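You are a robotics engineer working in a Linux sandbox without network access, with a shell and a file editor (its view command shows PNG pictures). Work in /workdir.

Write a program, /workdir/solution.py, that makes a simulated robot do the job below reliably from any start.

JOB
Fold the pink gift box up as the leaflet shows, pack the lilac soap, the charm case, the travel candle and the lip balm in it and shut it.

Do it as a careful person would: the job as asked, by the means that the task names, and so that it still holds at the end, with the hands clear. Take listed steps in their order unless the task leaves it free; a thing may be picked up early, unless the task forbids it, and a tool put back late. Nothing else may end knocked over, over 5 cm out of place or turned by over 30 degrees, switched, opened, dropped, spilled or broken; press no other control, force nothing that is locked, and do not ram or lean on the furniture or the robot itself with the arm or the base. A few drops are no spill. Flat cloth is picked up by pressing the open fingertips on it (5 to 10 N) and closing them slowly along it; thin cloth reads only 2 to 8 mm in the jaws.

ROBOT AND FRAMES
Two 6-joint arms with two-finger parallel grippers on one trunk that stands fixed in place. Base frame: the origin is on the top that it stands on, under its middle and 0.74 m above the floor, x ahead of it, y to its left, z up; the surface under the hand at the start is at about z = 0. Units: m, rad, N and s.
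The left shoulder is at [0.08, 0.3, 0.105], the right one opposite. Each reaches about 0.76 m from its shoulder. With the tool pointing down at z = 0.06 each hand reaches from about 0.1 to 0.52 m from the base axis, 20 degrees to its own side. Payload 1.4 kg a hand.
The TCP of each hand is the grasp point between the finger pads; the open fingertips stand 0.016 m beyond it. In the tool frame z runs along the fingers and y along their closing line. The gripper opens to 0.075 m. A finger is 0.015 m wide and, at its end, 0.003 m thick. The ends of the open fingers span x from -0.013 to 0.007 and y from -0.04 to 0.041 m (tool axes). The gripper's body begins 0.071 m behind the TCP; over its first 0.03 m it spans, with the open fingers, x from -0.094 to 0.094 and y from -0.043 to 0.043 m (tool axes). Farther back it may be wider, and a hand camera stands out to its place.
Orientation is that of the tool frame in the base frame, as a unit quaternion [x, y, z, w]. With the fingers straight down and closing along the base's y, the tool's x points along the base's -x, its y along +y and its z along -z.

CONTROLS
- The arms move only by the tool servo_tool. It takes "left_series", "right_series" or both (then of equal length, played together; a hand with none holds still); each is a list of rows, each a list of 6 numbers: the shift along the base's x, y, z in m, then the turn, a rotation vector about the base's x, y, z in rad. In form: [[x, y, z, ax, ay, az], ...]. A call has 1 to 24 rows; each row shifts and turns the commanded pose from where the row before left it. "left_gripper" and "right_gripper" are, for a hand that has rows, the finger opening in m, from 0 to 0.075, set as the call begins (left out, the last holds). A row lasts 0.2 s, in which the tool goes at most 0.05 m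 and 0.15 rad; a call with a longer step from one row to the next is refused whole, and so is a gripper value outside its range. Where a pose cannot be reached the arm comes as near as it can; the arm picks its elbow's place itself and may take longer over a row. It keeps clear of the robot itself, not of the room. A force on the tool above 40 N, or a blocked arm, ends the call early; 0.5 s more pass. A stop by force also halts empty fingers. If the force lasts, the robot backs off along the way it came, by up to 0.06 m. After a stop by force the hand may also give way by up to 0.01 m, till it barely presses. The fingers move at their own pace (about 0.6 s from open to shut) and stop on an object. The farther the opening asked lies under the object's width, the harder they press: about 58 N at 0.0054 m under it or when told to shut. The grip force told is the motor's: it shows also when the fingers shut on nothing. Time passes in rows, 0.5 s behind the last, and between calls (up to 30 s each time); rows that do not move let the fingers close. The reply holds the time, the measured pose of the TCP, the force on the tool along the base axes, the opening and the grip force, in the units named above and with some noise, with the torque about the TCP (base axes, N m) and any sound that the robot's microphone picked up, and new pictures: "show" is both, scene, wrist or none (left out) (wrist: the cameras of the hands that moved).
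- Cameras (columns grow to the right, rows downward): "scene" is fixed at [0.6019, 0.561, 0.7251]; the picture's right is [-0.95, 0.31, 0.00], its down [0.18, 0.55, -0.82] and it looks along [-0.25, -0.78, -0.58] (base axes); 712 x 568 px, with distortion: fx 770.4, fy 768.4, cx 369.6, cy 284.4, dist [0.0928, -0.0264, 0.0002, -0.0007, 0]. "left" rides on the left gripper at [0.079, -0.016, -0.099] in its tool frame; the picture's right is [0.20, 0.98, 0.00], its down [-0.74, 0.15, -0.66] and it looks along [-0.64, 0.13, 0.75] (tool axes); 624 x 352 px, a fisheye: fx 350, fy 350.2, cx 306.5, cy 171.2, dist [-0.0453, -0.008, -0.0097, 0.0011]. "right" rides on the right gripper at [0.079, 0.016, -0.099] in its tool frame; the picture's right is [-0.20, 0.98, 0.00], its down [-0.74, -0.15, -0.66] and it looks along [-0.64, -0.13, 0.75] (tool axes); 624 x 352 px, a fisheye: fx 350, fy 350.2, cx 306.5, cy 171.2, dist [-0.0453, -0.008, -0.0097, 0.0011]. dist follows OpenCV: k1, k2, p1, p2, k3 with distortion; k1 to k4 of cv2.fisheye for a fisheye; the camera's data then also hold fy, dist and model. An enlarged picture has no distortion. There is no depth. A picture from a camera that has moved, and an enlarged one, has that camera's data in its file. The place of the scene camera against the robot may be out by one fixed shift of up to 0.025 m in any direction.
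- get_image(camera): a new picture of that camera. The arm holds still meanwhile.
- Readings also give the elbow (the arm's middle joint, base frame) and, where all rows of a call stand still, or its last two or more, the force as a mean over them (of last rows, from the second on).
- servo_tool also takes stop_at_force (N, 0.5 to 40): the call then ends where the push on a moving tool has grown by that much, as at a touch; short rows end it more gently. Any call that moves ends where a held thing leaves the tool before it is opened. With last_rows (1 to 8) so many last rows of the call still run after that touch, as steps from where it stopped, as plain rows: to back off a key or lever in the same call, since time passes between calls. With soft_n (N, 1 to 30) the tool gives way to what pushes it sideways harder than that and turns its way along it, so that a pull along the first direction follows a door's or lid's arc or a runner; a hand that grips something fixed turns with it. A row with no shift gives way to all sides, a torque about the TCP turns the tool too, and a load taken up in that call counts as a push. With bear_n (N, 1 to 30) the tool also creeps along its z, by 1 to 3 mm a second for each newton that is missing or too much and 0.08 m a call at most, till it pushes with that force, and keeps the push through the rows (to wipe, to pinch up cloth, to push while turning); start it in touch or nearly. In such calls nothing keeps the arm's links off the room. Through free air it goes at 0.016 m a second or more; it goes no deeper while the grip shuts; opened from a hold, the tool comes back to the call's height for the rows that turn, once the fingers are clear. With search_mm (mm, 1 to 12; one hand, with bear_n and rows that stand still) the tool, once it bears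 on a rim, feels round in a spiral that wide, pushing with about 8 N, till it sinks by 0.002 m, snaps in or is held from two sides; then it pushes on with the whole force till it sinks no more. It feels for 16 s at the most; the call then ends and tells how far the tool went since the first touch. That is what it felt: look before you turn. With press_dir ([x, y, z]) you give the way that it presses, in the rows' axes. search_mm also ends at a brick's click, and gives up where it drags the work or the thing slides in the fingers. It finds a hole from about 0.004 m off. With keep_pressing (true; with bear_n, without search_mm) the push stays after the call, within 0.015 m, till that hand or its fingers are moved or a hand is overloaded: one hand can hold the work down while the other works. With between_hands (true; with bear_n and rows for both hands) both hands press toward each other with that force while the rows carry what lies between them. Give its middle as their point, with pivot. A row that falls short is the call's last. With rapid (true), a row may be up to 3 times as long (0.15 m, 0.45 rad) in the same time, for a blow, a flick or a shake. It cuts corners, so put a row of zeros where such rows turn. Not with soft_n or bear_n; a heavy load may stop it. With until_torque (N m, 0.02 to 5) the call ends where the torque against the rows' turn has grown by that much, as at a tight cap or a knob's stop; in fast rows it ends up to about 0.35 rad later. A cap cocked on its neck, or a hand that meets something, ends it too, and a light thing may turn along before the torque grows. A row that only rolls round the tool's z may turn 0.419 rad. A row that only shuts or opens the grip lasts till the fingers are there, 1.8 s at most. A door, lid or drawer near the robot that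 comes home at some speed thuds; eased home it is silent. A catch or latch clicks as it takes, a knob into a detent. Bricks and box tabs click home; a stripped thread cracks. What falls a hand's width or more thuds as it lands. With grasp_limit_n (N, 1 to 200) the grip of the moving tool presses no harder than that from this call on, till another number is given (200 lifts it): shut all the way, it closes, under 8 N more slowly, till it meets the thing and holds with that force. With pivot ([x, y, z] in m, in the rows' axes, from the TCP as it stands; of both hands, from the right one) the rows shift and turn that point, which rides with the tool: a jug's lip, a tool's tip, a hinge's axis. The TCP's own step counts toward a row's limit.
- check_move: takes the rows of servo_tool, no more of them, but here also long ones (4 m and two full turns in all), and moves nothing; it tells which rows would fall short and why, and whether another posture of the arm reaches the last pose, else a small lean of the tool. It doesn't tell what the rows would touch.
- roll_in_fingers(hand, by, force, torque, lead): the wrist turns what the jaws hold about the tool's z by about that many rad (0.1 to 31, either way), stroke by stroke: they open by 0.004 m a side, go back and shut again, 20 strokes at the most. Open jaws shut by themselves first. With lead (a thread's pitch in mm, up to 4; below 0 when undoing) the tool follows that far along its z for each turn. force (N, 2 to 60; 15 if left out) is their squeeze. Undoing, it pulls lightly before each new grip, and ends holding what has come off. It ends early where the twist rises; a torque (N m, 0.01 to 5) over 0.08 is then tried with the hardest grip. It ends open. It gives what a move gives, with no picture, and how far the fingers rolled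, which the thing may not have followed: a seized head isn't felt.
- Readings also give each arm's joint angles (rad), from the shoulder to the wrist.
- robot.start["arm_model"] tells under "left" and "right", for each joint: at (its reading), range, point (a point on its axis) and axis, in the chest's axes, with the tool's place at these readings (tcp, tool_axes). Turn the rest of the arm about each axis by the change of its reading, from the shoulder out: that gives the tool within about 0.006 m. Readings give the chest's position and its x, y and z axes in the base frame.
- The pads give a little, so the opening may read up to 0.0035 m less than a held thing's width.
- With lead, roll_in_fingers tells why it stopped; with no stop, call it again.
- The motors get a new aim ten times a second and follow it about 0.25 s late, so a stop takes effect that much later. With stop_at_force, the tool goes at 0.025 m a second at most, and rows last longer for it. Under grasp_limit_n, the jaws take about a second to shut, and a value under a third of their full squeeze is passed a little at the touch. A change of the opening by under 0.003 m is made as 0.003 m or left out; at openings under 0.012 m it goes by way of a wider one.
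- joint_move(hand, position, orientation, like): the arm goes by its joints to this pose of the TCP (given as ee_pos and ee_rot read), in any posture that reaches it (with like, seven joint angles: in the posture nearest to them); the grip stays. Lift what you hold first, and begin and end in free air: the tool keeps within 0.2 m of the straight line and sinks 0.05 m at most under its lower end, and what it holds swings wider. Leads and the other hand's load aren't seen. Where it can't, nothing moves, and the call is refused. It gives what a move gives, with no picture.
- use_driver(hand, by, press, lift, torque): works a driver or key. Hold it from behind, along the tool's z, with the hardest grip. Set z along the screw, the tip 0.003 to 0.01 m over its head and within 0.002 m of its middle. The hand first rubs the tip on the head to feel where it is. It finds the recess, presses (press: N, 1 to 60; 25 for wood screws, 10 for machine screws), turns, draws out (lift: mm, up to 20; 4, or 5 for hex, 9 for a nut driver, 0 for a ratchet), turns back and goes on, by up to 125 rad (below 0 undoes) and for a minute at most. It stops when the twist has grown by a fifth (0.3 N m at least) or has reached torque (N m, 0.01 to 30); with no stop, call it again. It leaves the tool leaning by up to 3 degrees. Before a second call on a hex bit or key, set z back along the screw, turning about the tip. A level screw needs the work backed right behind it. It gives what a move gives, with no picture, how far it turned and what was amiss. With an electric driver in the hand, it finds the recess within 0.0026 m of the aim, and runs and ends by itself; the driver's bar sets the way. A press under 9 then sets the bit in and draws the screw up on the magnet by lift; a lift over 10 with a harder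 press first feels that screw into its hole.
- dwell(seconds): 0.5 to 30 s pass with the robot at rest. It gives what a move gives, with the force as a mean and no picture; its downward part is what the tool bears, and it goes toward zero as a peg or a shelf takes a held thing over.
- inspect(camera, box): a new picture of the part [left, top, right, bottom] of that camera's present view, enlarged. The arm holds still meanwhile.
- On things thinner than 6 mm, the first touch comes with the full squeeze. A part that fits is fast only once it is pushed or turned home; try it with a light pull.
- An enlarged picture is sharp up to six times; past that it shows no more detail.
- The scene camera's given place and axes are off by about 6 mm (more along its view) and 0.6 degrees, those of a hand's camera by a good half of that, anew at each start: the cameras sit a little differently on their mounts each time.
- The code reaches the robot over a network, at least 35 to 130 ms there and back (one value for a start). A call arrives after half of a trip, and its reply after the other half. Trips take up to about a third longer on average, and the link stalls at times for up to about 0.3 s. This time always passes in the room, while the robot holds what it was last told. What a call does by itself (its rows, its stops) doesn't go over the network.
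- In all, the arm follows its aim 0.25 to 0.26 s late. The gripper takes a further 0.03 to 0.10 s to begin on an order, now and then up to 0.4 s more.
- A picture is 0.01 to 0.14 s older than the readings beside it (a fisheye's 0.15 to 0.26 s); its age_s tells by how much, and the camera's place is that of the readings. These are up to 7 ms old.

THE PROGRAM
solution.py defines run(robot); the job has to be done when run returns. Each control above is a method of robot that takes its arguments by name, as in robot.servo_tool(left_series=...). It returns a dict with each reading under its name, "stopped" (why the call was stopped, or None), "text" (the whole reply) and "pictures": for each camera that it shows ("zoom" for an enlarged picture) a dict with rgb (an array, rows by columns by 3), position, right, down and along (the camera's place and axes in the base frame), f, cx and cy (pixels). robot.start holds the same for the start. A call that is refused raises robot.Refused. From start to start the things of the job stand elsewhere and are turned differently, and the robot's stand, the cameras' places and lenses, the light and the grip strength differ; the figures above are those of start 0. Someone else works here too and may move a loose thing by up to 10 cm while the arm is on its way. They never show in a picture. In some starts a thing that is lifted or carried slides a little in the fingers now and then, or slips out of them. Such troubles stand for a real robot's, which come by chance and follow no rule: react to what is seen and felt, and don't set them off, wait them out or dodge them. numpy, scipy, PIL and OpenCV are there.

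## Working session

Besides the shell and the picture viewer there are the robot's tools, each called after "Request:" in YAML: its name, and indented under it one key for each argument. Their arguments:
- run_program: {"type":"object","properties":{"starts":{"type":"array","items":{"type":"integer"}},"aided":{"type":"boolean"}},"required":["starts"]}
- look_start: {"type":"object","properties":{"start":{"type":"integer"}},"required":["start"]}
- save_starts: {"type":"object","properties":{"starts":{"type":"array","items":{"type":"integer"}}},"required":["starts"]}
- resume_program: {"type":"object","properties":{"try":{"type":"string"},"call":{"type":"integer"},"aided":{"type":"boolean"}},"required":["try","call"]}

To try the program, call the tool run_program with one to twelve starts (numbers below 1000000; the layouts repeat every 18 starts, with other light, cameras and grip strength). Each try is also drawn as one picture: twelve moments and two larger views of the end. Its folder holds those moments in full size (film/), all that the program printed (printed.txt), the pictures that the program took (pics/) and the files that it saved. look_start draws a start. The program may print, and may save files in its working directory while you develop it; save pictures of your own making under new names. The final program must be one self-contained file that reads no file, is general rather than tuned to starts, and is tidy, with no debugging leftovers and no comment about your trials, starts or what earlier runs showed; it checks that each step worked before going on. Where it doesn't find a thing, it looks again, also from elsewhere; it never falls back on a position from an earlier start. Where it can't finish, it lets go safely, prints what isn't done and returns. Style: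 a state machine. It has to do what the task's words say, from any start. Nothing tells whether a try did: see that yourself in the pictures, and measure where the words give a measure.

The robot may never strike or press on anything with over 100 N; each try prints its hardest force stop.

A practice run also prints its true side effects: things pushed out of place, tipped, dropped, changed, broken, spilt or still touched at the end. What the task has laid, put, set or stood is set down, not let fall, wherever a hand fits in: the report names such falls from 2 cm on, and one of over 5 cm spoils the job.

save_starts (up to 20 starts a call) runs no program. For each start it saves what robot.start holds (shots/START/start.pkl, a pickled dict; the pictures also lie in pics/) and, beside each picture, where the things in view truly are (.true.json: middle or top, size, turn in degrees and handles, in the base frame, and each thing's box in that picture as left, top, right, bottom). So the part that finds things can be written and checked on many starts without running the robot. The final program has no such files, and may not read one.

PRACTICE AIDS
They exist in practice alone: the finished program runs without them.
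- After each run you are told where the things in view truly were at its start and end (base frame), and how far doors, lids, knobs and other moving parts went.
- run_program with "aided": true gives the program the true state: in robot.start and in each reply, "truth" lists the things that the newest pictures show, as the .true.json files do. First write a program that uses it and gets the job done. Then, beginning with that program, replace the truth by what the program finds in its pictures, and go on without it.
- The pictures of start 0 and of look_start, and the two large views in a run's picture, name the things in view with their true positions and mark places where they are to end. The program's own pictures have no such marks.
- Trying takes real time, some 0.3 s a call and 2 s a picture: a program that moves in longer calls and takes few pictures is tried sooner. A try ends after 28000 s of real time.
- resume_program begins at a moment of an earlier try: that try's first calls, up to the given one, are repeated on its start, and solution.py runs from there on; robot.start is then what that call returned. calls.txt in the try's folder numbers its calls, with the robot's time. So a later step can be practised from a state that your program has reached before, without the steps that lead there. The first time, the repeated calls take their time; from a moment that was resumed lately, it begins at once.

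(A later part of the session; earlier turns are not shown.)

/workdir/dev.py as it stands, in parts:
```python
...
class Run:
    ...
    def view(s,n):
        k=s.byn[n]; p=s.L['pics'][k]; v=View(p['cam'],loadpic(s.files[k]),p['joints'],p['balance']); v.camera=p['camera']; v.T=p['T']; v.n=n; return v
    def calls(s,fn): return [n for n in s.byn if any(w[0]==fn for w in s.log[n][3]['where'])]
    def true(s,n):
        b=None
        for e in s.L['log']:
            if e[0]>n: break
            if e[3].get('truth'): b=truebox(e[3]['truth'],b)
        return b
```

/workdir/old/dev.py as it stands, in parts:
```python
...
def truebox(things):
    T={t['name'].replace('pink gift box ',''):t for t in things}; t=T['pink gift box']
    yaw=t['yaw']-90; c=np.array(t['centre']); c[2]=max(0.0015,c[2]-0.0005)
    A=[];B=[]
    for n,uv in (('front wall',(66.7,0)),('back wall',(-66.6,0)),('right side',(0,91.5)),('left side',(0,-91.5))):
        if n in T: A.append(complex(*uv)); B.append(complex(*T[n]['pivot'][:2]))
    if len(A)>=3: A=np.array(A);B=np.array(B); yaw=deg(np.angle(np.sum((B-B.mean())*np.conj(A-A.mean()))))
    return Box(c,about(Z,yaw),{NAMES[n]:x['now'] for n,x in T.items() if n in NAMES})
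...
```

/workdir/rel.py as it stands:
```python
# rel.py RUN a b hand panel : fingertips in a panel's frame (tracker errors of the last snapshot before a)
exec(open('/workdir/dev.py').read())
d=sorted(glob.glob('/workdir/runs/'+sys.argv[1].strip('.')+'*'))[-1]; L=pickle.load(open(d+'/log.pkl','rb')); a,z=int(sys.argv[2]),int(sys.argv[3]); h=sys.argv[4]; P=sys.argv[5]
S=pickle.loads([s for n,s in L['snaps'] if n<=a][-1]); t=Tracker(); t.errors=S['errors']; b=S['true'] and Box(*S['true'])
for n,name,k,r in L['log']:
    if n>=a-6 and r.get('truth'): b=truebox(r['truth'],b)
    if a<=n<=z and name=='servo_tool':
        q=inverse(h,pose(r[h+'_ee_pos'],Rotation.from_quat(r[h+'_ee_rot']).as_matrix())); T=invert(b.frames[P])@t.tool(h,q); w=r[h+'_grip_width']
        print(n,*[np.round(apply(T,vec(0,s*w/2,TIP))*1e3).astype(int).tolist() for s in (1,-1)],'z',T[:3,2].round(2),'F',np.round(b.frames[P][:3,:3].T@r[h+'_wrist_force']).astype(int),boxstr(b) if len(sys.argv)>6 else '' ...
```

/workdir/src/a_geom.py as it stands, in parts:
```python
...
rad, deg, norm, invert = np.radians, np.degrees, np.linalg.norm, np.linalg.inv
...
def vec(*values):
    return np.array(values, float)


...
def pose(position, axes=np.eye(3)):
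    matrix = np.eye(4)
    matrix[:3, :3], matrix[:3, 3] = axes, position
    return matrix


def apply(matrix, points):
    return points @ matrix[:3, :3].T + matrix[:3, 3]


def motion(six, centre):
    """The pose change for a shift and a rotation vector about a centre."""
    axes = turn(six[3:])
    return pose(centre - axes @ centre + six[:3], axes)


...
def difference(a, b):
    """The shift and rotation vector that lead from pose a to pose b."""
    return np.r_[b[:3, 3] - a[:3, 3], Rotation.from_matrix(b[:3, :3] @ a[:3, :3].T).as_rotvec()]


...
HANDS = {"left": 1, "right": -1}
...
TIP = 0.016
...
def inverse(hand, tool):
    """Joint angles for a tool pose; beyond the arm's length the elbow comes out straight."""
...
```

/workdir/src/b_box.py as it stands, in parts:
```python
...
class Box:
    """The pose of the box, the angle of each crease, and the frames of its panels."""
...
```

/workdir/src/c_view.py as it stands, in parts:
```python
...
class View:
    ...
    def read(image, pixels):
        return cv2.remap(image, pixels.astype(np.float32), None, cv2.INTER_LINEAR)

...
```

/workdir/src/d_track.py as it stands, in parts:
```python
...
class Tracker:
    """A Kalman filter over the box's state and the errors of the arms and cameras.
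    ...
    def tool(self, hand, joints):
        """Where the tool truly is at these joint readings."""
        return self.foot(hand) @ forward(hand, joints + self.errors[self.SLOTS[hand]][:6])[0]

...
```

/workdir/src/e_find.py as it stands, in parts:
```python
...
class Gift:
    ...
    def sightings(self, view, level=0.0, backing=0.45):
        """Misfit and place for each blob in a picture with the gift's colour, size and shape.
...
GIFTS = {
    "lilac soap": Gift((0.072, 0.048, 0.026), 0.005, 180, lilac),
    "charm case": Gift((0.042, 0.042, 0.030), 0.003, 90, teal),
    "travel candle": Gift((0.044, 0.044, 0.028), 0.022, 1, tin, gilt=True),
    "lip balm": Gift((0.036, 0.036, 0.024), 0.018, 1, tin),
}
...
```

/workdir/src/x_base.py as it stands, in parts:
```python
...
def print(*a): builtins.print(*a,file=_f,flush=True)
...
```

View /workdir/tmp/a.png

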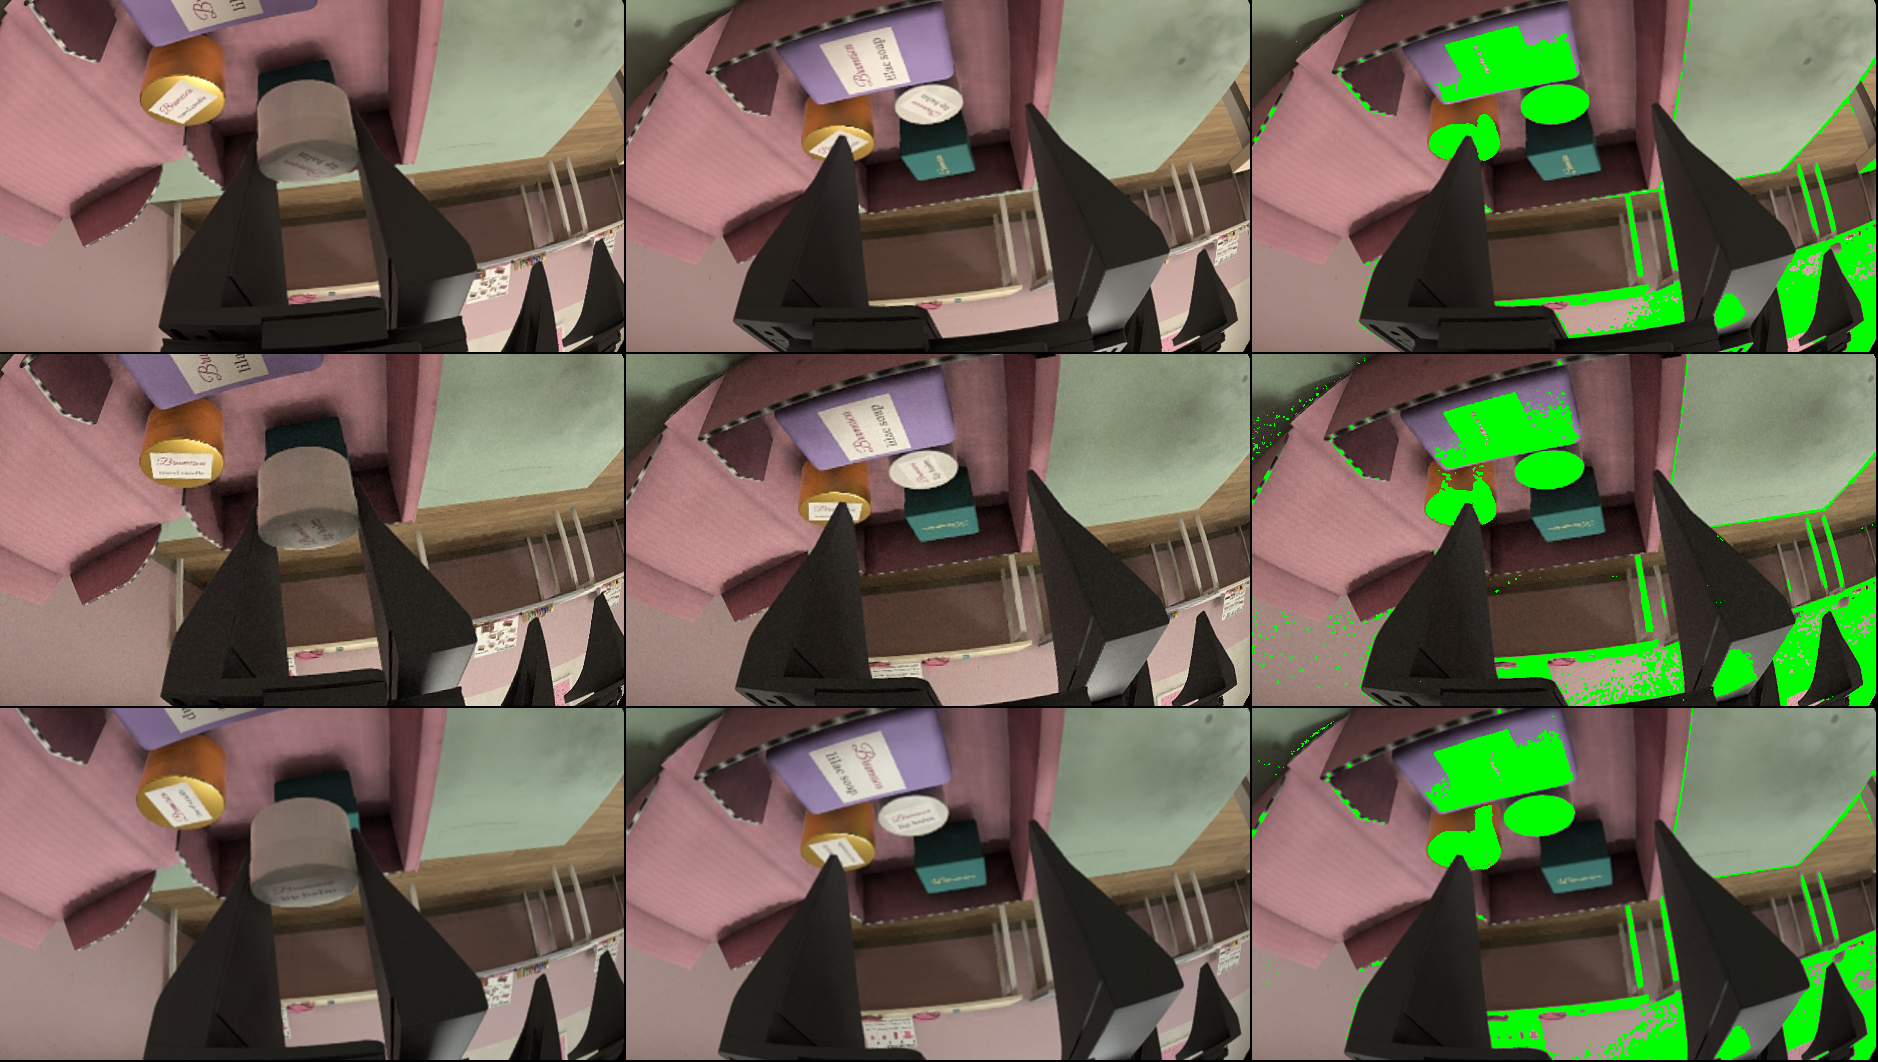

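```bash
cd /workdir && ./out 066 7 . | sed -n '/== pack/,$p' | cut -c1-110| head -30; cat > tmp/u3.py <<'E'
exec(open('/workdir/dev.py').read())
for r in sys.argv[1:]:
    R=Run(r); print(r)
    for n in R.calls('sight'):
        v=R.view(n); S=pickle.loads([s for k,s in R.L['snaps'] if k<=n][-1]); t=Tracker(); t.errors=S['errors']
        if S['state']!='pack': continue
        T=t.tool(v.name,v.joints); w=[x[0] for x in R.log[n][3]['where']]; B=Box(*S['box']); tb=R.true(n)
        name=[g for g in GIFTS if g not in S['packed']][0]; g=GIFTS[name]; held=R.log[n-1][3][v.name+'_grip_width']<0.06
        lev=max(0,v.T[name]['centre'][2]-g.height/2)
        s=[(round(m,2),(apply(invert(T),p[:3,3])*1e3).round().tolist(),(apply(invert(B.place),p[:3,3])*1e3)[:2].round().tolist()) for m,p in g.sightings(v,lev,0.15) if norm(p[:3,3]-T[:3,3])<0.12]
        print(n,v.name[0],name[:5],'hover' if 'hover' in w else 'held' if held else 'after','tool/box',(apply(invert(B.place),T[:3,3])*1e3).round(),'true/box',(apply(invert(tb.place),vec(*v.T[name]['centre']))*1e3).round(),'zx',T[:3,2].round(2),s)
E
python3 tmp/u3.py 066_start7 066_start6 | sed 's/np.float64//g'
```

```text
== pack 340 t596 (143,5,2) h-175 ba=16 tu=43 be+86 w+89 be-86 w-89
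  . look 355 lr q0.70 +7 -2 -0.3
== pack 355 t622 (261,86,2) h95 ba=16 tu=43 be+86 w+89 be-86 w-89
  . put lilac [9, -6] [0.21 0.07]
  . look 378 lr q0.69 +8 -3 -0.6
== pack 378 t664 (256,85,2) h95 ba=16 tu=43 be+86 w+89 be-86 w-89
== pack 378 t664 (256,85,2) h95 ba=16 tu=43 be+86 w+89 be-86 w-89
  . put charm [2, -1] [0.3  0.09]
  . look 400 lr q0.68 +8 -3 -0.6
== pack 400 t702 (256,85,2) h95 ba=16 tu=43 be+86 w+89 be-86 w-89
  . put charm [7, -5] [0.32 0.1 ]
  . look 419 lr q0.68 +8 -2 -0.6
== pack 419 t729 (256,86,2) h95 ba=17 tu=43 be+86 w+89 be-86 w-89
== pack 419 t729 (256,86,2) h95 ba=17 tu=43 be+86 w+89 be-86 w-89
  . put trave [9, -2] [0.27 0.04]
  . look 442 lr q0.66 +8 -3 -0.9
== pack 442 t769 (256,86,2) h95 ba=17 tu=43 be+86 w+89 be-86 w-89
== pack 442 t769 (256,86,2) h95 ba=17 tu=43 be+86 w+89 be-86 w-89
== recover 460 t800 (256,86,2) h95 ba=16 tu=43 be+86 w+89 be-86 w-89
!! TROUBLE the lip balm is not where it was put ['pack', 'carry', 'carry']
   460  (256,86,2) h95 ba=16 tu=43 be+86 w+89 be-86 w-89 | w 75.0 74.4 F [-1, 0, 0] [0, 0, -1]
  . look 467 lr q0.66 +8 -3 -0.7
== pack 467 t810 (256,85,2) h95 ba=16 tu=43 be+86 w+89 be-86 w-89
  . look 469 l q0.71 +8 -3 -0.7
  . look 471 l q0.87 +9 -3 -0.6
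  . look 473 r q0.68 +9 -3 -0.7
  . look 475 r q0.65 +9 -3 -0.6
  . look 477 r q0.00 +9 -3 -0.6
  . look 479 r q0.00 +9 -3 -0.6
  . gifts lip b none
066_start7
358 r lilac hover tool/box [-636.  204.   78.] true/box [-663.  202.   12.] zx [ 0.04 -0.2  -0.98] [((0.03), [-5.0, -1.0, 83.0], [-658.0, 203.0])]
368 r lilac held tool/box [-6. 50. 76.] true/box [-1. 51. 72.] zx [-0.02  0.21 -0.98] [((0.11), [6.0, 1.0, 16.0], [-8.0, 51.0])]
373 r lilac after tool/box [-36.  55.  75.] true/box [-9. 53. 15.] zx [-0.03  0.17 -0.98] [((0.05), [-9.0, 0.0, 76.0], [-14.0, 56.0])]
381 r charm hover tool/box [-684.    7.   77.] true/box [-732.    0.   14.] zx [ 0.13 -0.41 -0.9 ] [((0.02), [-10.0, -4.0, 92.0], [-733.0, 0.0])]
391 r charm held tool/box [ 14. -50.  73.] true/box [ 11. -51.  72.] zx [ 0.43  0.02 -0.9 ] []
396 r charm after tool/box [13. -7. 72.] true/box [  3. -44.  16.] zx [ 0.41  0.03 -0.91] [((0.05), [-0.0, -8.0, 77.0], [6.0, -39.0])]
403 l charm hover tool/box [  6. -22.  85.] true/box [  3. -44.  16.] zx [ 0.01 -0.02 -1.  ] [((0.01), [-22.0, -3.0, 84.0], [1.0, -45.0])]
411 l charm held tool/box [ 14. -55.  75.] true/box [ 15. -55.  69.] zx [-0.01  0.   -1.  ] [((0.06), [4.0, 1.0, 22.0], [15.0, -52.0])]
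416 l charm after tool/box [ 14. -43.  78.] true/box [ 13. -57.  16.] zx [-0.01 -0.   -1.  ] [((0.02), [-14.0, -2.0, 77.0], [12.0, -56.0])]
422 r trave hover tool/box [-610.   89.   78.] true/box [-643.   80.   12.] zx [ 0.06 -0.19 -0.98] [((0.01), [-18.0, 1.0, 85.0], [-643.0, 81.0])]
432 r trave held tool/box [-39. -10.  73.] true/box [-41. -11.  70.] zx [-0.02  0.21 -0.98] [((0.08), [11.0, 0.0, 15.0], [-46.0, -10.0])]
437 r trave after tool/box [-70.  -5.  75.] true/box [-45.  -5.  16.] zx [-0.03  0.18 -0.98] [((0.03), [-10.0, -2.0, 76.0], [-46.0, -6.0])]
445 r lip b hover tool/box [-722.  124.   79.] true/box [-759.   94.   10.] zx [ 0.31 -0.3  -0.9 ] [((0.03), [-14.0, 2.0, 97.0], [-762.0, 86.0])]
455 r lip b held tool/box [15.  0. 73.] true/box [13.  3. 72.] zx [ 0.43  0.03 -0.9 ] []
066_start6
362 r lilac hover tool/box [-559.  100.   78.] true/box [-576.  123.   12.] zx [-0.13 -0.14 -0.98] [((0.03), [-14.0, -3.0, 84.0], [-575.0, 125.0])]
372 r lilac held tool/box [-6. 50. 76.] true/box [-5. 51. 68.] zx [-0.02  0.21 -0.98] [((0.09), [8.0, 3.0, 19.0], [-10.0, 53.0])]
377 r lilac after tool/box [-35.  54.  74.] true/box [-6. 52. 15.] zx [-0.02  0.18 -0.98] [((0.04), [-12.0, -1.0, 76.0], [-9.0, 54.0])]
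385 r charm hover tool/box [-559.   15.   78.] true/box [-598.   35.   14.] zx [-0.12 -0.41 -0.91] [((0.03), [-8.0, -5.0, 92.0], [-600.0, 37.0])]
393 r charm held tool/box [ 15. -50.  74.] true/box [ 13. -50.  69.] zx [ 0.43  0.04 -0.9 ] []
398 r charm after tool/box [13. -7. 70.] true/box [ 10. -48.  16.] zx [ 0.41  0.02 -0.91] [((0.05), [-8.0, 0.0, 79.0], [12.0, -47.0])]
405 r trave hover tool/box [-659.  112.   78.] true/box [-719.  171.   13.] zx [ 0.15 -0.15 -0.98] [((0.02), [3.0, -87.0, 81.0], [-725.0, 170.0])]
407 r trave hover tool/box [-706.  190.   80.] true/box [-719.  171.   13.] zx [ 0.14 -0.15 -0.98] [((0.03), [-12.0, 9.0, 86.0], [-723.0, 166.0])]
417 r trave held tool/box [-41. -10.  71.] true/box [-45. -11.  68.] zx [-0.02  0.2  -0.98] [((0.07), [9.0, 2.0, 15.0], [-47.0, -8.0])]
422 r trave after tool/box [-67.  -6.  72.] true/box [-49.  -6.  16.] zx [-0.02  0.18 -0.98] [((0.04), [-7.0, -1.0, 72.0], [-47.0, -6.0])]
430 r lip b hover tool/box [-641.  167.   74.] true/box [-666.  197.   11.] zx [-0.2  -0.38 -0.91] [((0.01), [-8.0, -13.0, 88.0], [-672.0, 201.0])]
438 r lip b held tool/box [15.  1. 73.] true/box [14.  6. 68.] zx [ 0.43  0.03 -0.9 ] []
```

```bash
cd /workdir && python3 rel.py 066_start7 429 436 right base; python3 rel.py 066_start7 452 459 right base; python3 - <<'E'
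exec(open('/workdir/dev.py').read())
R=Run('066_start7')
for n in list(range(429,437))+list(range(452,460)):
    e=R.log[n]; T={t['name']:t for t in e[3].get('truth') or []}; g='travel candle' if n<440 else 'lip balm'
    print(n,e[1][:5],[w[0] for w in e[3]['where']][-3:],len(e[2].get('right_series',[])),(apply(invert(R.true(n).place),vec(*T[g]['centre']))*1e3).round() if g in T else None)
E
```

```text
429 [-45, 8, 55] [-46, -35, 55] z [ 0.19 -0.01 -0.98] F [-2  1  0] 
430 [-41, 5, 54] [-41, -38, 54] z [ 0.2   0.   -0.98] F [-3  1 -1] 
431 [-38, 4, 58] [-38, -39, 58] z [ 0.21 -0.   -0.98] F [-2  2 -2] 
433 [-43, 8, 9] [-44, -35, 9] z [ 0.19  0.01 -0.98] F [-1  1  0] 
434 [-44, 13, 8] [-44, -38, 7] z [ 0.19  0.01 -0.98] F [0 0 0] 
435 [-47, 18, 52] [-48, -34, 50] z [ 0.16  0.03 -0.99] F [ 0  2 -1] 
436 [-68, 26, 60] [-70, -49, 59] z [ 0.18  0.01 -0.98] F [ 2 -1  0] 
452 [26, -11, 58] [-9, -10, 58] z [ 0.01 -0.42 -0.91] F [-2  1 -1] 
453 [25, -13, 57] [-9, -13, 57] z [-0.02 -0.43 -0.9 ] F [-3  0 -1] 
454 [28, -15, 59] [-7, -15, 59] z [-0.01 -0.43 -0.9 ] F [-1  0  0] 
456 [23, -10, 9] [-12, -9, 9] z [-0.01 -0.42 -0.91] F [2 0 0] 
457 [27, -9, 8] [-16, -8, 8] z [-0.01 -0.42 -0.91] F [1 0 0] 
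458 [21, -5, 49] [-22, -4, 50] z [-0.03 -0.41 -0.91] F [-1  0 -1] 
459 [50, 29, 58] [-25, 30, 57] z [ 0.   -0.42 -0.91] F [ 0  0 -1] 
429 servo ['carry', 'ferry', 'play'] 10 [-48.  -7.  68.]
430 servo ['ferry', 'settle', 'play'] 1 [-43. -10.  66.]
431 servo ['ferry', 'settle', 'play'] 1 [-41. -11.  70.]
432 get_i ['sight', 'picture', 'picture'] 0 [-41. -11.  70.]
433 servo ['carry', 'set_down', 'play'] 6 [-45.  -7.  22.]
434 servo ['set_down', 'grip', 'play'] 1 [-44.  -7.  16.]
435 servo ['set_down', 'rise', 'play'] 3 [-45.  -5.  16.]
436 servo ['carry', 'move', 'play'] 4 [-45.  -5.  16.]
452 servo ['carry', 'ferry', 'play'] 16 [10.  8. 70.]
453 servo ['ferry', 'settle', 'play'] 1 [10.  4. 69.]
454 servo ['ferry', 'settle', 'play'] 1 [13.  3. 72.]
455 get_i ['sight', 'picture', 'picture'] 0 [13.  3. 72.]
456 servo ['carry', 'set_down', 'play'] 6 [ 8.  8. 22.]
457 servo ['set_down', 'grip', 'play'] 1 [ 8.  8. 14.]
458 servo ['set_down', 'rise', 'play'] 3 [ 3.  9. 14.]
459 servo ['carry', 'move', 'play'] 4 [ 3.  9. 14.]
```

```bash
cd /workdir && cat > tmp/u4.py <<'E'
exec(open('/workdir/dev.py').read())
np.set_printoptions(suppress=True,linewidth=150)
for r in sys.argv[1:]:
  R=Run(r); L=R.L['log']
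  for h in HANDS:
    P=lambda r:pose(r[h+'_ee_pos'],Rotation.from_quat(r[h+'_ee_rot']).as_matrix())
    C=P(L[0][3]); D=[];Q=[]; C0=C
    for n,name,k,r in L:
        if name!='servo_tool': continue
        if r['stopped'] or 'out of reach' in r['text']: break
        if h+'_series' not in k: continue
        for row in k[h+'_series']: C=motion(np.array(row),C[:3,3])@C
        w=[x[0] for x in r['where']]
        if any(x in w for x in ('travel','pose_arms','ferry','rise')):
            D.append(difference(C,P(r))); Q.append(inverse(h,P(r))-inverse(h,C))
    D=np.array(D)*np.r_[[1e3]*3,[57.3]*3]; Q=deg(Q)
    print(h,C0[:3,3],len(D),D.mean(0).round(1),D.std(0).round(1),'| q',Q.mean(0).round(2),Q.std(0).round(2))
E
python3 tmp/u4.py 066_start7 066_start6 066_start0 066_start3 066_start9
```

```text
left [0.3944 0.2946 0.1154] 37 [ 0.5  0.8 -0.9  0.2  0.1 -0. ] [2.4 1.2 3.1 0.5 0.4 0.4] | q [ 0.18  0.15 -0.13  0.34  0.12  0.37] [0.22 0.56 0.57 0.39 0.54 0.45]
right [ 0.3963 -0.2956  0.119 ] 50 [ 0.2 -0.3 -1.2 -0.2  0.  -0.1] [2.  1.7 3.7 0.6 0.5 0.4] | q [-0.05 -0.    0.11  0.07 -0.2  -0.14] [0.29 0.64 0.61 0.51 0.56 0.68]
left [0.3959 0.2958 0.1132] 40 [ 0.5  0.3 -0.7  0.2  0.   0.1] [2.  1.2 3.6 0.5 0.5 0.4] | q [ 0.09  0.06 -0.06  0.17  0.15  0.13] [0.23 0.6  0.58 0.48 0.49 0.48]
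right [ 0.3962 -0.295   0.1196] 52 [-0.5  0.5 -1.  -0.1  0.1 -0.1] [1.9 2.1 3.5 0.5 0.4 0.4] | q [ 0.14 -0.14  0.23 -0.06 -0.12  0.22] [0.33 0.52 0.53 0.47 0.52 0.4 ]
left [0.3954 0.2948 0.1155] 37 [ 0.4  0.1 -0.9  0.1 -0.1 -0.1] [2.  1.4 3.6 0.5 0.5 0.4] | q [ 0.06  0.11 -0.06  0.15  0.11  0.31] [0.28 0.57 0.55 0.46 0.57 0.55]
right [ 0.3941 -0.2954  0.122 ] 50 [ 0.8 -0.2 -1.  -0.  -0.   0. ] [2.  1.8 3.9 0.6 0.4 0.4] | q [-0.02  0.26 -0.28  0.3  -0.11 -0.19] [0.32 0.69 0.61 0.52 0.54 0.56]
left [0.3966 0.2947 0.1128] 59 [-0.5 -0.1 -1.7  0.1  0.1  0.1] [2.1 1.7 3.5 0.6 0.5 0.4] | q [-0.03 -0.01  0.25 -0.06  0.21 -0.01] [0.27 0.62 0.61 0.45 0.54 0.59]
right [ 0.3967 -0.295   0.1191] 47 [-0.  -0.  -0.5 -0.1  0.  -0. ] [2.5 1.9 3.9 0.5 0.5 0.4] | q [-0.   -0.03 -0.01  0.2  -0.12 -0.06] [0.33 0.52 0.67 0.46 0.53 0.52]
left [0.398  0.2954 0.1158] 40 [ 0.1 -0.6 -0.7  0.2 -0.1  0. ] [2.  1.5 3.5 0.6 0.5 0.4] | q [-0.1   0.01 -0.01 -0.05  0.19 -0.11] [0.28 0.57 0.49 0.4  0.58 0.49]
right [ 0.3953 -0.2948  0.1203] 57 [ 0.9 -0.3 -1.7 -0.   0.1 -0. ] [2.2 1.8 4.1 0.6 0.5 0.4] | q [-0.09  0.25 -0.07  0.11 -0.09 -0.16] [0.3  0.6  0.63 0.51 0.55 0.46]
```

```bash
cd /workdir && cat > tmp/u5.py <<'E'
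exec(open('/workdir/dev.py').read())
np.set_printoptions(suppress=True,linewidth=150)
for r in sys.argv[1:]:
  R=Run(r); L=R.L['log']
  for h in HANDS:
    P=lambda r:pose(r[h+'_ee_pos'],Rotation.from_quat(r[h+'_ee_rot']).as_matrix())
    C=P(L[0][3]); Q=[]; M=[]; band=rad(vec(.28,.6,.6,.5,.55,.5)); m=inverse(h,C)
    for n,name,k,r in L:
        if name!='servo_tool': continue
        if r['stopped'] or 'out of reach' in r['text']: break
        if h+'_series' not in k: continue
        for row in k[h+'_series']: C=motion(np.array(row),C[:3,3])@C; a=inverse(h,C); m=np.clip(m,a-band,a+band)
        w=[x[0] for x in r['where']]; q=inverse(h,P(r))
        if any(x in w for x in ('travel','pose_arms','ferry','rise','settle')):
            Q.append(q-a); M.append((m-a)/band)
        m=np.clip(q,a-band,a+band)
    Q=deg(Q); M=np.array(M); F=[np.linalg.lstsq(np.c_[M[:,j],np.ones(len(M))],Q[:,j],rcond=None) for j in range(6)]
    print(h[0],'band',np.array([f[0][0] for f in F]).round(2),'off',np.array([f[0][1] for f in F]).round(2),'res',np.array([np.sqrt(f[1][0]/len(M)) for f in F]).round(2))
E
python3 tmp/u5.py 066_start7 066_start6 066_start0 066_start3
```

```text
l band [0.15 0.49 0.49 0.27 0.51 0.38] off [ 0.18  0.14 -0.08  0.36  0.04  0.29] res [0.17 0.31 0.31 0.34 0.25 0.28]
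r band [0.23 0.63 0.54 0.27 0.49 0.65] off [-0.06  0.06  0.14  0.08 -0.13 -0.1 ] res [0.18 0.28 0.3  0.42 0.29 0.35]
l band [0.19 0.56 0.51 0.44 0.45 0.4 ] off [ 0.1   0.03 -0.02  0.13  0.07  0.1 ] res [0.18 0.37 0.33 0.61 0.26 0.29]
r band [0.3  0.49 0.47 0.33 0.48 0.3 ] off [ 0.08 -0.15  0.25 -0.03 -0.06  0.19] res [0.19 0.27 0.31 0.35 0.23 0.32]
l band [0.25 0.56 0.5  0.39 0.51 0.44] off [0.06 0.08 0.03 0.16 0.04 0.24] res [0.15 0.26 0.25 0.27 0.3  0.34]
r band [0.26 0.68 0.5  0.32 0.49 0.49] off [-0.05  0.15 -0.19  0.3  -0.08 -0.16] res [0.19 0.34 0.35 0.4  0.26 0.32]
l band [0.18 0.59 0.54 0.24 0.51 0.52] off [-0.01 -0.06  0.23 -0.03  0.09  0.  ] res [0.2  0.32 0.36 0.39 0.28 0.33]
r band [0.24 0.47 0.61 0.31 0.49 0.46] off [-0.   -0.03  0.04  0.21 -0.03  0.  ] res [0.22 0.27 0.33 0.35 0.26 0.29]
```

```bash
cd /workdir && cat > tmp/rl.py <<'E'
# rl.py RUN [k] : roll+lock trace
exec(open('/workdir/dev.py').read())
for r in sys.argv[1:]:
  r,*k=r.split(':'); R=Run(r); print('##',r); b=None; prev=None
  for n,name,kw,e in R.L['log']:
    if e.get('truth'): b=truebox(e['truth'],b)
    w=[x[0] for x in e['where']]
    if name!='servo_tool' or not ('roll_front' in w or 'lock_front' in w): continue
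    if k and not int(k[0])<=n<=int(k[1]): continue
    S=pickle.loads([s for m,s in R.L['snaps'] if m<=n][-1]); t=Tracker(); t.errors=S['errors']
    B=Box(*[l['found'] for l in R.L['looks'] if l['n']<=n][-1]) if R.L['looks'][0]['n']<=n else Box(*S['box'])
    h='left' if 'left_series' in kw else 'right'
    T=invert(B.place)@t.tool(h,inverse(h,pose(e[h+'_ee_pos'],Rotation.from_quat(e[h+'_ee_rot']).as_matrix()))); wd=e[h+'_grip_width']; a=b.angles
    tips=[np.round(apply(T,vec(0,s*wd/2,TIP))*1e3).astype(int) for s in (1,-1)]
    print(n,h[0],w[-2][:6],'%d,%d|%d,%d v%d'%(tips[0][0],tips[0][2],tips[1][0],tips[1][2],tips[0][1]),'F%d,%d'%tuple((B.place[:3,:3].T@e[h+'_wrist_force'])[::2]),'f%.0f t%.0f i%.0f s%.0f/%.0f e%.0f/%.0f'%tuple(a[x] for x in ('front','top','inner','side+','side-','front ear+','front ear-')),'%.0f,%.0f,%.0f h%.0f'%(*b.centre*1e3,b.heading),e.get('heard') or '')
E
python3 tmp/rl.py 066_start3 066_start9
```

```text
## 066_start3
247 l roll_f 199,28|148,39 v44 F0,1 f41 t1 i1 s63/92 e67/90 266,-2,2 h66 
249 l roll_f 113,55|65,77 v46 F2,1 f88 t4 i3 s62/92 e88/90 266,-2,2 h66 
250 l roll 90,47|43,68 v46 F3,4 f91 t30 i13 s62/92 e103/90 266,-2,2 h66 
251 l roll 83,37|33,51 v46 F3,7 f91 t64 i13 s75/92 e123/90 266,-2,2 h66 
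252 l roll 83,38|34,54 v46 F1,3 f91 t64 i10 s74/92 e119/90 266,-2,2 h66 
253 l roll 83,37|32,50 v46 F3,9 f91 t66 i14 s78/92 e122/90 266,-2,2 h66 
254 l roll 83,38|33,52 v46 F2,4 f90 t66 i11 s77/92 e120/90 266,-2,2 h66 
255 l roll 83,37|32,43 v46 F4,12 f90 t69 i26 s87/92 e120/90 266,-2,2 h66 
256 l roll 83,38|34,53 v46 F0,2 f91 t60 i17 s81/92 e104/90 266,-2,2 h66 
257 l roll 82,35|32,48 v47 F2,6 f91 t64 i21 s83/92 e105/90 266,-2,2 h66 
258 l roll 82,36|32,50 v46 F1,2 f91 t64 i18 s83/92 e104/90 266,-2,2 h66 
259 l roll 84,33|32,39 v46 F2,7 f90 t68 i37 s87/92 e100/90 266,-2,2 h66 
260 l roll 82,37|32,52 v46 F0,1 f91 t57 i24 s85/92 e95/90 266,-2,2 h66 
261 l roll 81,32|31,44 v47 F1,4 f91 t65 i29 s85/92 e96/90 266,-2,2 h66 
262 l roll 81,35|31,48 v46 F1,2 f91 t62 i26 s85/92 e96/90 266,-2,2 h66 
263 l roll 83,30|32,36 v45 F2,7 f90 t68 i44 s86/92 e95/90 266,-2,2 h66 
264 l pinch 65,20|35,19 v43 F3,6 f90 t68 i74 s87/92 e93/90 266,-2,2 h66 
265 l pinch 65,2|35,1 v47 F1,5 f90 t68 i85 s87/92 e92/90 266,-2,2 h66 
266 r hold_s -35,19|-35,19 v-90 F-1,12 f90 t68 i85 s87/88 e92/90 267,-2,2 h66 
267 l pinch 66,3|49,2 v45 F1,0 f90 t66 i104 s88/88 e91/90 266,-3,2 h66 
268 l play 64,2|48,2 v46 F0,1 f90 t66 i105 s88/88 e90/90 266,-3,2 h66 
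269 l pinch 63,3|55,3 v46 F2,3 f90 t66 i114 s88/88 e90/90 266,-3,2 h66 
270 r hold_s -34,20|-34,20 v-91 F0,14 f90 t66 i114 s88/88 e90/90 266,-3,2 h66 
271 l pinch 63,3|54,3 v46 F0,-1 f90 t66 i114 s88/88 e90/90 266,-3,2 h66 
272 r releas -33,21|-33,21 v-91 F-1,3 f90 t66 i114 s88/88 e90/90 266,-3,2 h66 
273 r grip -35,21|-34,20 v-79 F0,0 f90 t65 i115 s88/88 e90/90 264,-5,2 h66 
274 r releas -60,47|-60,46 v-77 F1,-1 f90 t65 i115 s88/88 e90/90 264,-6,2 h66 
275 r travel 56,64|56,64 v-74 F-3,0 f90 t65 i115 s88/88 e90/90 264,-6,2 h66 
277 r settle 59,57|59,57 v-70 F-4,-1 f90 t65 i115 s88/88 e90/90 264,-6,2 h66 
278 r settle 61,58|61,58 v-72 F-2,0 f90 t65 i115 s88/88 e90/90 264,-6,2 h66 
279 r lock_f 61,46|61,46 v-73 F4,6 f90 t65 i115 s88/88 e90/90 264,-6,2 h66 
280 r lock_f 61,44|61,44 v-74 F1,15 f90 t65 i115 s88/88 e90/90 264,-6,2 h66 
281 r lock_f 60,43|60,43 v-74 F-1,19 f90 t65 i115 s88/88 e90/90 264,-6,2 h66 
282 r lock_f 61,42|61,42 v-73 F-3,23 f90 t65 i114 s88/88 e90/90 264,-6,2 h66 
283 r lock_f 60,41|60,41 v-74 F-1,26 f90 t66 i114 s88/88 e90/90 264,-6,2 h66 
284 r lock_f 60,38|60,38 v-73 F-2,27 f90 t66 i114 s88/88 e90/90 264,-6,2 h66 
285 r lock_f 61,47|61,47 v-73 F0,3 f90 t66 i114 s88/88 e90/90 264,-6,2 h66 
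286 r rise 58,100|58,100 v-72 F-4,-1 f90 t65 i114 s88/88 e90/90 264,-6,2 h66 
287 l grip 58,4|49,4 v43 F0,0 f90 t65 i115 s88/88 e90/90 264,-6,2 h66 
288 l lock_f 58,4|49,4 v43 F0,0 f90 t65 i115 s88/88 e90/90 264,-6,2 h66 
289 r travel 57,59|57,59 v-70 F1,0 f90 t65 i115 s88/88 e90/90 264,-6,2 h66 
291 r settle 59,56|59,56 v-72 F1,1 f90 t65 i115 s88/88 e90/90 264,-6,2 h66 
292 r lock_f 59,47|59,47 v-71 F2,5 f90 t65 i115 s88/88 e90/90 264,-7,3 h66 
293 r lock_f 59,45|59,45 v-72 F0,13 f90 t65 i115 s88/88 e90/90 264,-7,3 h66 
294 r lock_f 59,43|59,43 v-72 F-3,18 f90 t66 i114 s88/88 e90/90 264,-7,3 h66 
295 r lock_f 59,42|59,42 v-73 F-2,24 f90 t66 i113 s88/88 e90/90 264,-7,3 h66 
296 r lock_f 59,42|59,42 v-72 F-3,27 f90 t68 i112 s88/88 e90/90 264,-7,3 h66 
297 r lock_f 57,38|57,38 v-72 F-2,29 f90 t73 i107 s88/88 e90/90 264,-7,3 h66 
298 r lock_f 59,47|59,47 v-71 F2,4 f90 t74 i107 s88/88 e90/90 264,-7,2 h66 
299 r rise 56,97|56,97 v-70 F0,1 f90 t74 i107 s88/88 e90/90 264,-7,3 h66 
300 l grip 57,5|49,5 v45 F1,-1 f90 t73 i107 s88/88 e90/90 263,-7,2 h66 
301 l lock_f 57,5|48,5 v45 F0,0 f90 t73 i107 s88/88 e90/90 264,-7,2 h66 
302 r travel 59,63|59,63 v-71 F1,0 f90 t73 i107 s88/88 e90/90 264,-7,2 h66 
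304 r settle 60,53|60,53 v-71 F3,1 f90 t73 i107 s88/88 e90/90 263,-7,2 h66 
305 r settle 60,56|60,56 v-71 F-1,-2 f90 t73 i107 s88/88 e90/90 264,-7,2 h66 
306 r lock_f 61,46|61,46 v-72 F2,6 f90 t73 i107 s88/88 e90/90 263,-8,3 h66 
307 r lock_f 61,44|61,44 v-73 F-2,11 f90 t73 i107 s88/88 e90/90 263,-8,3 h66 
308 r lock_f 60,42|60,42 v-74 F-2,19 f90 t73 i107 s88/88 e90/90 263,-8,3 h66 
309 r lock_f 60,41|60,41 v-75 F-1,23 f90 t73 i107 s88/88 e90/90 263,-8,3 h66 
310 r lock_f 60,41|60,41 v-75 F-2,26 f90 t73 i107 s88/88 e90/90 263,-8,3 h66 
311 r lock_f 59,38|59,38 v-74 F-2,29 f90 t73 i107 s88/88 e90/90 263,-8,3 h66 
312 r lock_f 61,46|61,46 v-73 F-1,1 f90 t73 i107 s88/88 e90/90 263,-8,3 h66 
313 r rise 59,98|59,98 v-74 F-1,-1 f90 t73 i107 s88/88 e90/90 263,-8,3 h66 
314 l releas 57,5|47,5 v45 F0,0 f90 t73 i107 s88/88 e90/90 263,-8,3 h66 
315 l grip 67,5|37,5 v45 F0,0 f90 t72 i107 s88/88 e90/90 263,-7,2 h65 
316 l releas 68,38|38,38 v60 F0,0 f90 t72 i107 s88/88 e90/90 263,-7,2 h65 
317 r pose_a -24,225|-62,224 v-100 F0,0 f90 t72 i107 s88/88 e90/90 263,-7,2 h65 
318 l pose_a 65,231|86,235 v26 F0,0 f90 t72 i107 s88/88 e90/90 263,-7,2 h65 
## 066_start9
224 l roll_f 195,29|144,40 v42 F0,0 f42 t1 i1 s63/92 e67/90 264,-6,2 h65 
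226 l roll_f 113,54|66,75 v46 F2,0 f90 t4 i3 s62/92 e91/90 264,-6,2 h65 
227 l roll 93,46|46,67 v47 F6,4 f91 t35 i12 s62/92 e105/90 263,-7,2 h65 
228 l roll 87,40|37,53 v47 F4,10 f91 t65 i13 s75/92 e124/90 263,-7,2 h65 
229 l roll 87,41|37,56 v46 F3,3 f91 t64 i10 s74/92 e120/90 263,-7,2 h65 
230 l roll 87,40|36,52 v47 F5,11 f91 t67 i14 s78/92 e123/90 263,-7,2 h65 
231 l roll 87,40|37,53 v46 F2,4 f90 t67 i12 s78/92 e121/90 263,-7,2 h65 
232 l roll 87,41|36,46 v46 F6,16 f90 t69 i25 s87/92 e122/90 263,-7,2 h65 
233 l roll 83,38|33,54 v45 F0,2 f91 t64 i17 s82/92 e108/90 263,-7,2 h65 
234 l roll 83,36|32,48 v45 F3,6 f90 t67 i25 s85/92 e107/90 263,-7,2 h65 
235 l roll 82,37|32,51 v45 F1,2 f90 t67 i21 s84/92 e105/90 263,-7,2 h65 
236 l roll 82,31|30,37 v44 F1,4 f90 t69 i44 s86/92 e95/90 263,-7,2 h65 
237 l roll 79,39|29,55 v44 F0,1 f88 t57 i29 s85/92 e92/90 263,-7,2 h65 
238 l roll 79,31|29,44 v46 F1,2 f87 t68 i34 s85/92 e92/90 263,-7,2 h65 
239 l roll 80,35|30,50 v45 F0,1 f88 t63 i31 s85/92 e92/90 263,-7,2 h65 
240 l roll 80,29|28,36 v45 F1,4 f90 t70 i42 s86/92 e94/90 263,-7,2 h65 
241 l pinch 66,18|36,17 v42 F3,4 f90 t71 i76 s87/92 e92/90 264,-6,2 h65 
242 l pinch 66,4|36,3 v44 F1,7 f90 t70 i82 s87/92 e92/90 264,-6,2 h65 
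243 r hold_s -28,22|-28,22 v-89 F0,0 f88 t67 i85 s87/87 e89/89 264,-6,2 h65 
244 l play 68,6|40,5 v43 F0,0 f89 t67 i88 s87/87 e90/90 264,-7,2 h65 
245 l play 66,4|38,3 v44 F2,8 f89 t67 i88 s87/87 e90/90 264,-6,2 h65 
246 l pinch 65,5|46,4 v44 F1,4 f90 t66 i101 s88/87 e91/91 263,-7,2 h65 
247 l pinch 63,5|54,5 v44 F2,5 f90 t69 i111 s88/88 e90/90 263,-8,2 h66 
248 r hold_s -31,21|-31,21 v-89 F0,15 f90 t68 i112 s88/88 e90/90 263,-8,2 h66 
249 l pinch 63,6|54,5 v44 F0,0 f90 t68 i112 s88/88 e90/90 263,-8,2 h66 
250 r releas -30,22|-30,22 v-89 F-1,3 f90 t68 i112 s88/88 e90/90 263,-8,2 h66 
251 r grip -30,23|-30,22 v-79 F0,0 f90 t68 i112 s88/88 e90/90 261,-12,2 h65 
252 r releas -52,50|-52,50 v-80 F1,0 f90 t68 i112 s88/88 e90/90 261,-12,2 h65 
253 r travel 57,64|57,64 v-76 F-3,0 f90 t67 i112 s88/88 e90/90 260,-12,2 h65 
255 r settle 59,58|59,58 v-70 F-4,0 f90 t67 i113 s88/88 e90/90 260,-12,2 h65 
256 r settle 62,56|62,56 v-71 F-2,0 f90 t67 i113 s88/88 e90/90 260,-12,2 h65 
257 r lock_f 62,44|62,44 v-72 F0,3 f90 t67 i113 s88/88 e90/90 259,-12,2 h65 
258 r lock_f 62,43|62,43 v-74 F0,12 f90 t67 i113 s88/88 e90/90 259,-12,2 h65 
259 r lock_f 62,42|62,42 v-73 F0,20 f90 t67 i113 s88/88 e90/90 259,-13,2 h65 
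260 r lock_f 62,41|62,41 v-73 F-1,23 f90 t67 i113 s88/88 e90/90 259,-13,2 h65 
261 r lock_f 62,40|62,40 v-73 F-2,25 f90 t67 i113 s88/88 e90/90 259,-13,2 h65 
262 r lock_f 61,37|61,37 v-73 F-2,27 f90 t67 i113 s88/88 e90/90 259,-13,2 h65 
263 r lock_f 63,45|63,45 v-72 F1,2 f90 t67 i113 s88/88 e90/90 259,-12,2 h65 
264 r rise 61,98|61,98 v-71 F-3,-2 f90 t67 i113 s88/88 e90/90 259,-13,2 h65 
265 l grip 53,7|45,7 v41 F0,-2 f90 t66 i114 s88/88 e90/90 259,-13,2 h65 
266 l lock_f 53,6|44,6 v41 F0,-1 f90 t66 i113 s88/88 e90/90 258,-14,2 h65 
267 r travel 61,65|61,65 v-72 F1,0 f90 t66 i113 s88/88 e90/90 258,-14,2 h65 
269 r settle 65,60|65,60 v-72 F1,0 f90 t66 i114 s88/88 e90/90 258,-14,2 h65 
270 r settle 66,65|66,65 v-73 F3,0 f90 t66 i114 s88/88 e90/90 258,-14,2 h65 
271 r lock_f 61,47|61,47 v-73 F0,2 f90 t66 i114 s88/88 e90/90 258,-14,2 h65 
272 r lock_f 62,45|62,45 v-73 F-2,10 f90 t66 i114 s88/88 e90/90 258,-14,2 h65 
273 r lock_f 62,44|62,44 v-73 F-1,19 f90 t66 i114 s88/88 e90/90 258,-14,2 h65 
274 r lock_f 62,43|62,43 v-73 F-3,23 f90 t66 i113 s88/88 e90/90 258,-14,2 h65 
275 r lock_f 64,40|64,40 v-75 F-2,27 f90 t66 i113 s88/88 e90/90 258,-14,3 h65 
276 r lock_f 62,37|62,37 v-74 F-2,29 f90 t66 i114 s88/88 e90/90 258,-14,3 h65 
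277 r lock_f 63,45|63,45 v-74 F-2,0 f90 t66 i114 s88/88 e90/90 257,-14,2 h64 
278 r rise 61,99|61,99 v-72 F-3,-1 f90 t66 i114 s88/88 e90/90 257,-14,2 h64 
279 l grip 54,7|45,7 v42 F0,0 f90 t66 i114 s88/88 e90/90 257,-14,2 h64 
280 l lock_f 54,7|45,7 v42 F0,0 f90 t66 i114 s88/88 e90/90 257,-14,2 h64 
281 r travel 58,60|58,60 v-72 F1,0 f90 t66 i114 s88/88 e90/90 257,-14,2 h64 
283 r settle 61,58|61,58 v-72 F4,0 f90 t66 i114 s88/88 e90/90 257,-14,2 h64 
284 r lock_f 60,47|60,47 v-72 F2,5 f90 t66 i114 s88/88 e90/90 257,-14,2 h64 
285 r lock_f 60,45|60,45 v-72 F0,10 f90 t66 i114 s88/88 e90/90 257,-14,2 h64 
286 r lock_f 62,44|62,44 v-71 F-1,18 f90 t66 i114 s88/88 e90/90 257,-14,2 h64 
287 r lock_f 62,43|62,43 v-73 F-2,23 f90 t66 i114 s88/88 e90/90 257,-14,2 h64 
288 r lock_f 61,43|61,43 v-73 F-2,26 f90 t66 i114 s88/88 e90/90 257,-14,3 h64 
289 r lock_f 60,37|60,37 v-72 F-3,28 f90 t66 i114 s88/88 e90/90 257,-14,3 h64 
290 r lock_f 62,47|62,47 v-72 F0,3 f90 t66 i114 s88/88 e90/90 257,-14,2 h64 
291 r rise 60,100|60,100 v-70 F-4,-2 f90 t66 i114 s88/88 e90/90 257,-14,2 h64 
292 l releas 54,7|45,7 v43 F0,0 f90 t66 i114 s88/88 e90/90 257,-15,2 h65 
293 l grip 64,6|34,7 v44 F0,0 f88 t54 i96 s87/87 e89/89 260,-7,2 h64 
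294 l releas 65,36|35,36 v61 F0,-3 f88 t54 i96 s87/87 e89/89 244,3,23 h64 
295 r pose_a -15,245|-58,236 v-95 F0,0 f88 t54 i96 s87/87 e89/89 244,3,24 h64 
296 l pose_a 71,223|95,225 v25 F-2,-1 f52 t38 i65 s75/70 e76/84 243,2,2 h64 
306 l roll_f 193,39|143,52 v25 F0,1 f51 t37 i64 s75/91 e75/88 258,-2,2 h65 
308 l roll_f 104,57|58,81 v45 F0,0 f51 t37 i64 s74/91 e75/88 258,-2,2 h65 
309 l roll 85,49|38,71 v53 F4,7 f50 t39 i64 s74/91 e75/88 258,-2,2 h65 
310 l roll 100,33|49,43 v53 F4,6 f22 t48 i70 s81/91 e65/85 258,-2,2 h65 
311 l roll 100,34|49,46 v53 F3,4 f23 t48 i70 s81/91 e68/85 258,-2,2 h65 
312 l roll 103,28|51,36 v53 F2,3 f14 t49 i74 s80/91 e69/84 258,-2,2 h65 
313 l roll 100,31|49,41 v53 F3,1 f19 t49 i75 s78/91 e77/84 258,-2,2 h65 
314 l roll 102,22|50,24 v53 F3,3 f9 t52 i87 s70/91 e80/84 258,-2,2 h65 
315 l roll 91,35|41,49 v51 F1,2 f26 t51 i86 s69/91 e90/90 258,-2,2 h65 
316 l roll 93,27|42,37 v52 F2,3 f15 t53 i92 s69/91 e86/86 258,-2,2 h65 
317 l roll 91,30|41,42 v52 F1,1 f20 t53 i92 s69/91 e88/88 259,-2,2 h65 
318 l roll 95,22|43,26 v52 F3,2 f8 t54 i96 s69/91 e83/84 258,-2,2 h65 
319 l roll 87,34|37,49 v50 F0,1 f24 t52 i89 s67/91 e90/90 258,-2,2 h65 
320 l roll 88,28|37,39 v52 F1,2 f16 t53 i95 s67/91 e87/87 258,-2,2 h65 
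321 l roll 87,32|36,45 v51 F0,1 f21 t53 i93 s66/91 e89/89 258,-2,2 h65 
322 l roll 91,22|39,26 v52 F2,1 f6 t54 i100 s66/91 e83/84 258,-2,2 h65 
323 l pinch 66,9|37,9 v50 F2,1 f20 t66 i118 s66/91 e88/88 258,-2,2 h65 
324 l pinch 65,7|36,7 v51 F2,11 f19 t66 i118 s66/91 e89/88 258,-2,2 h65 
325 r hold_s -32,22|-32,22 v-89 F1,12 f19 t66 i118 s66/86 e89/84 258,-2,2 h65 
326 l pinch 61,5|43,4 v49 F0,5 f22 t65 i118 s66/85 e95/85 258,-2,2 h65 
327 l pinch 57,4|56,4 v49 F1,5 f23 t65 i118 s68/85 e94/86 257,-5,2 h67 
```

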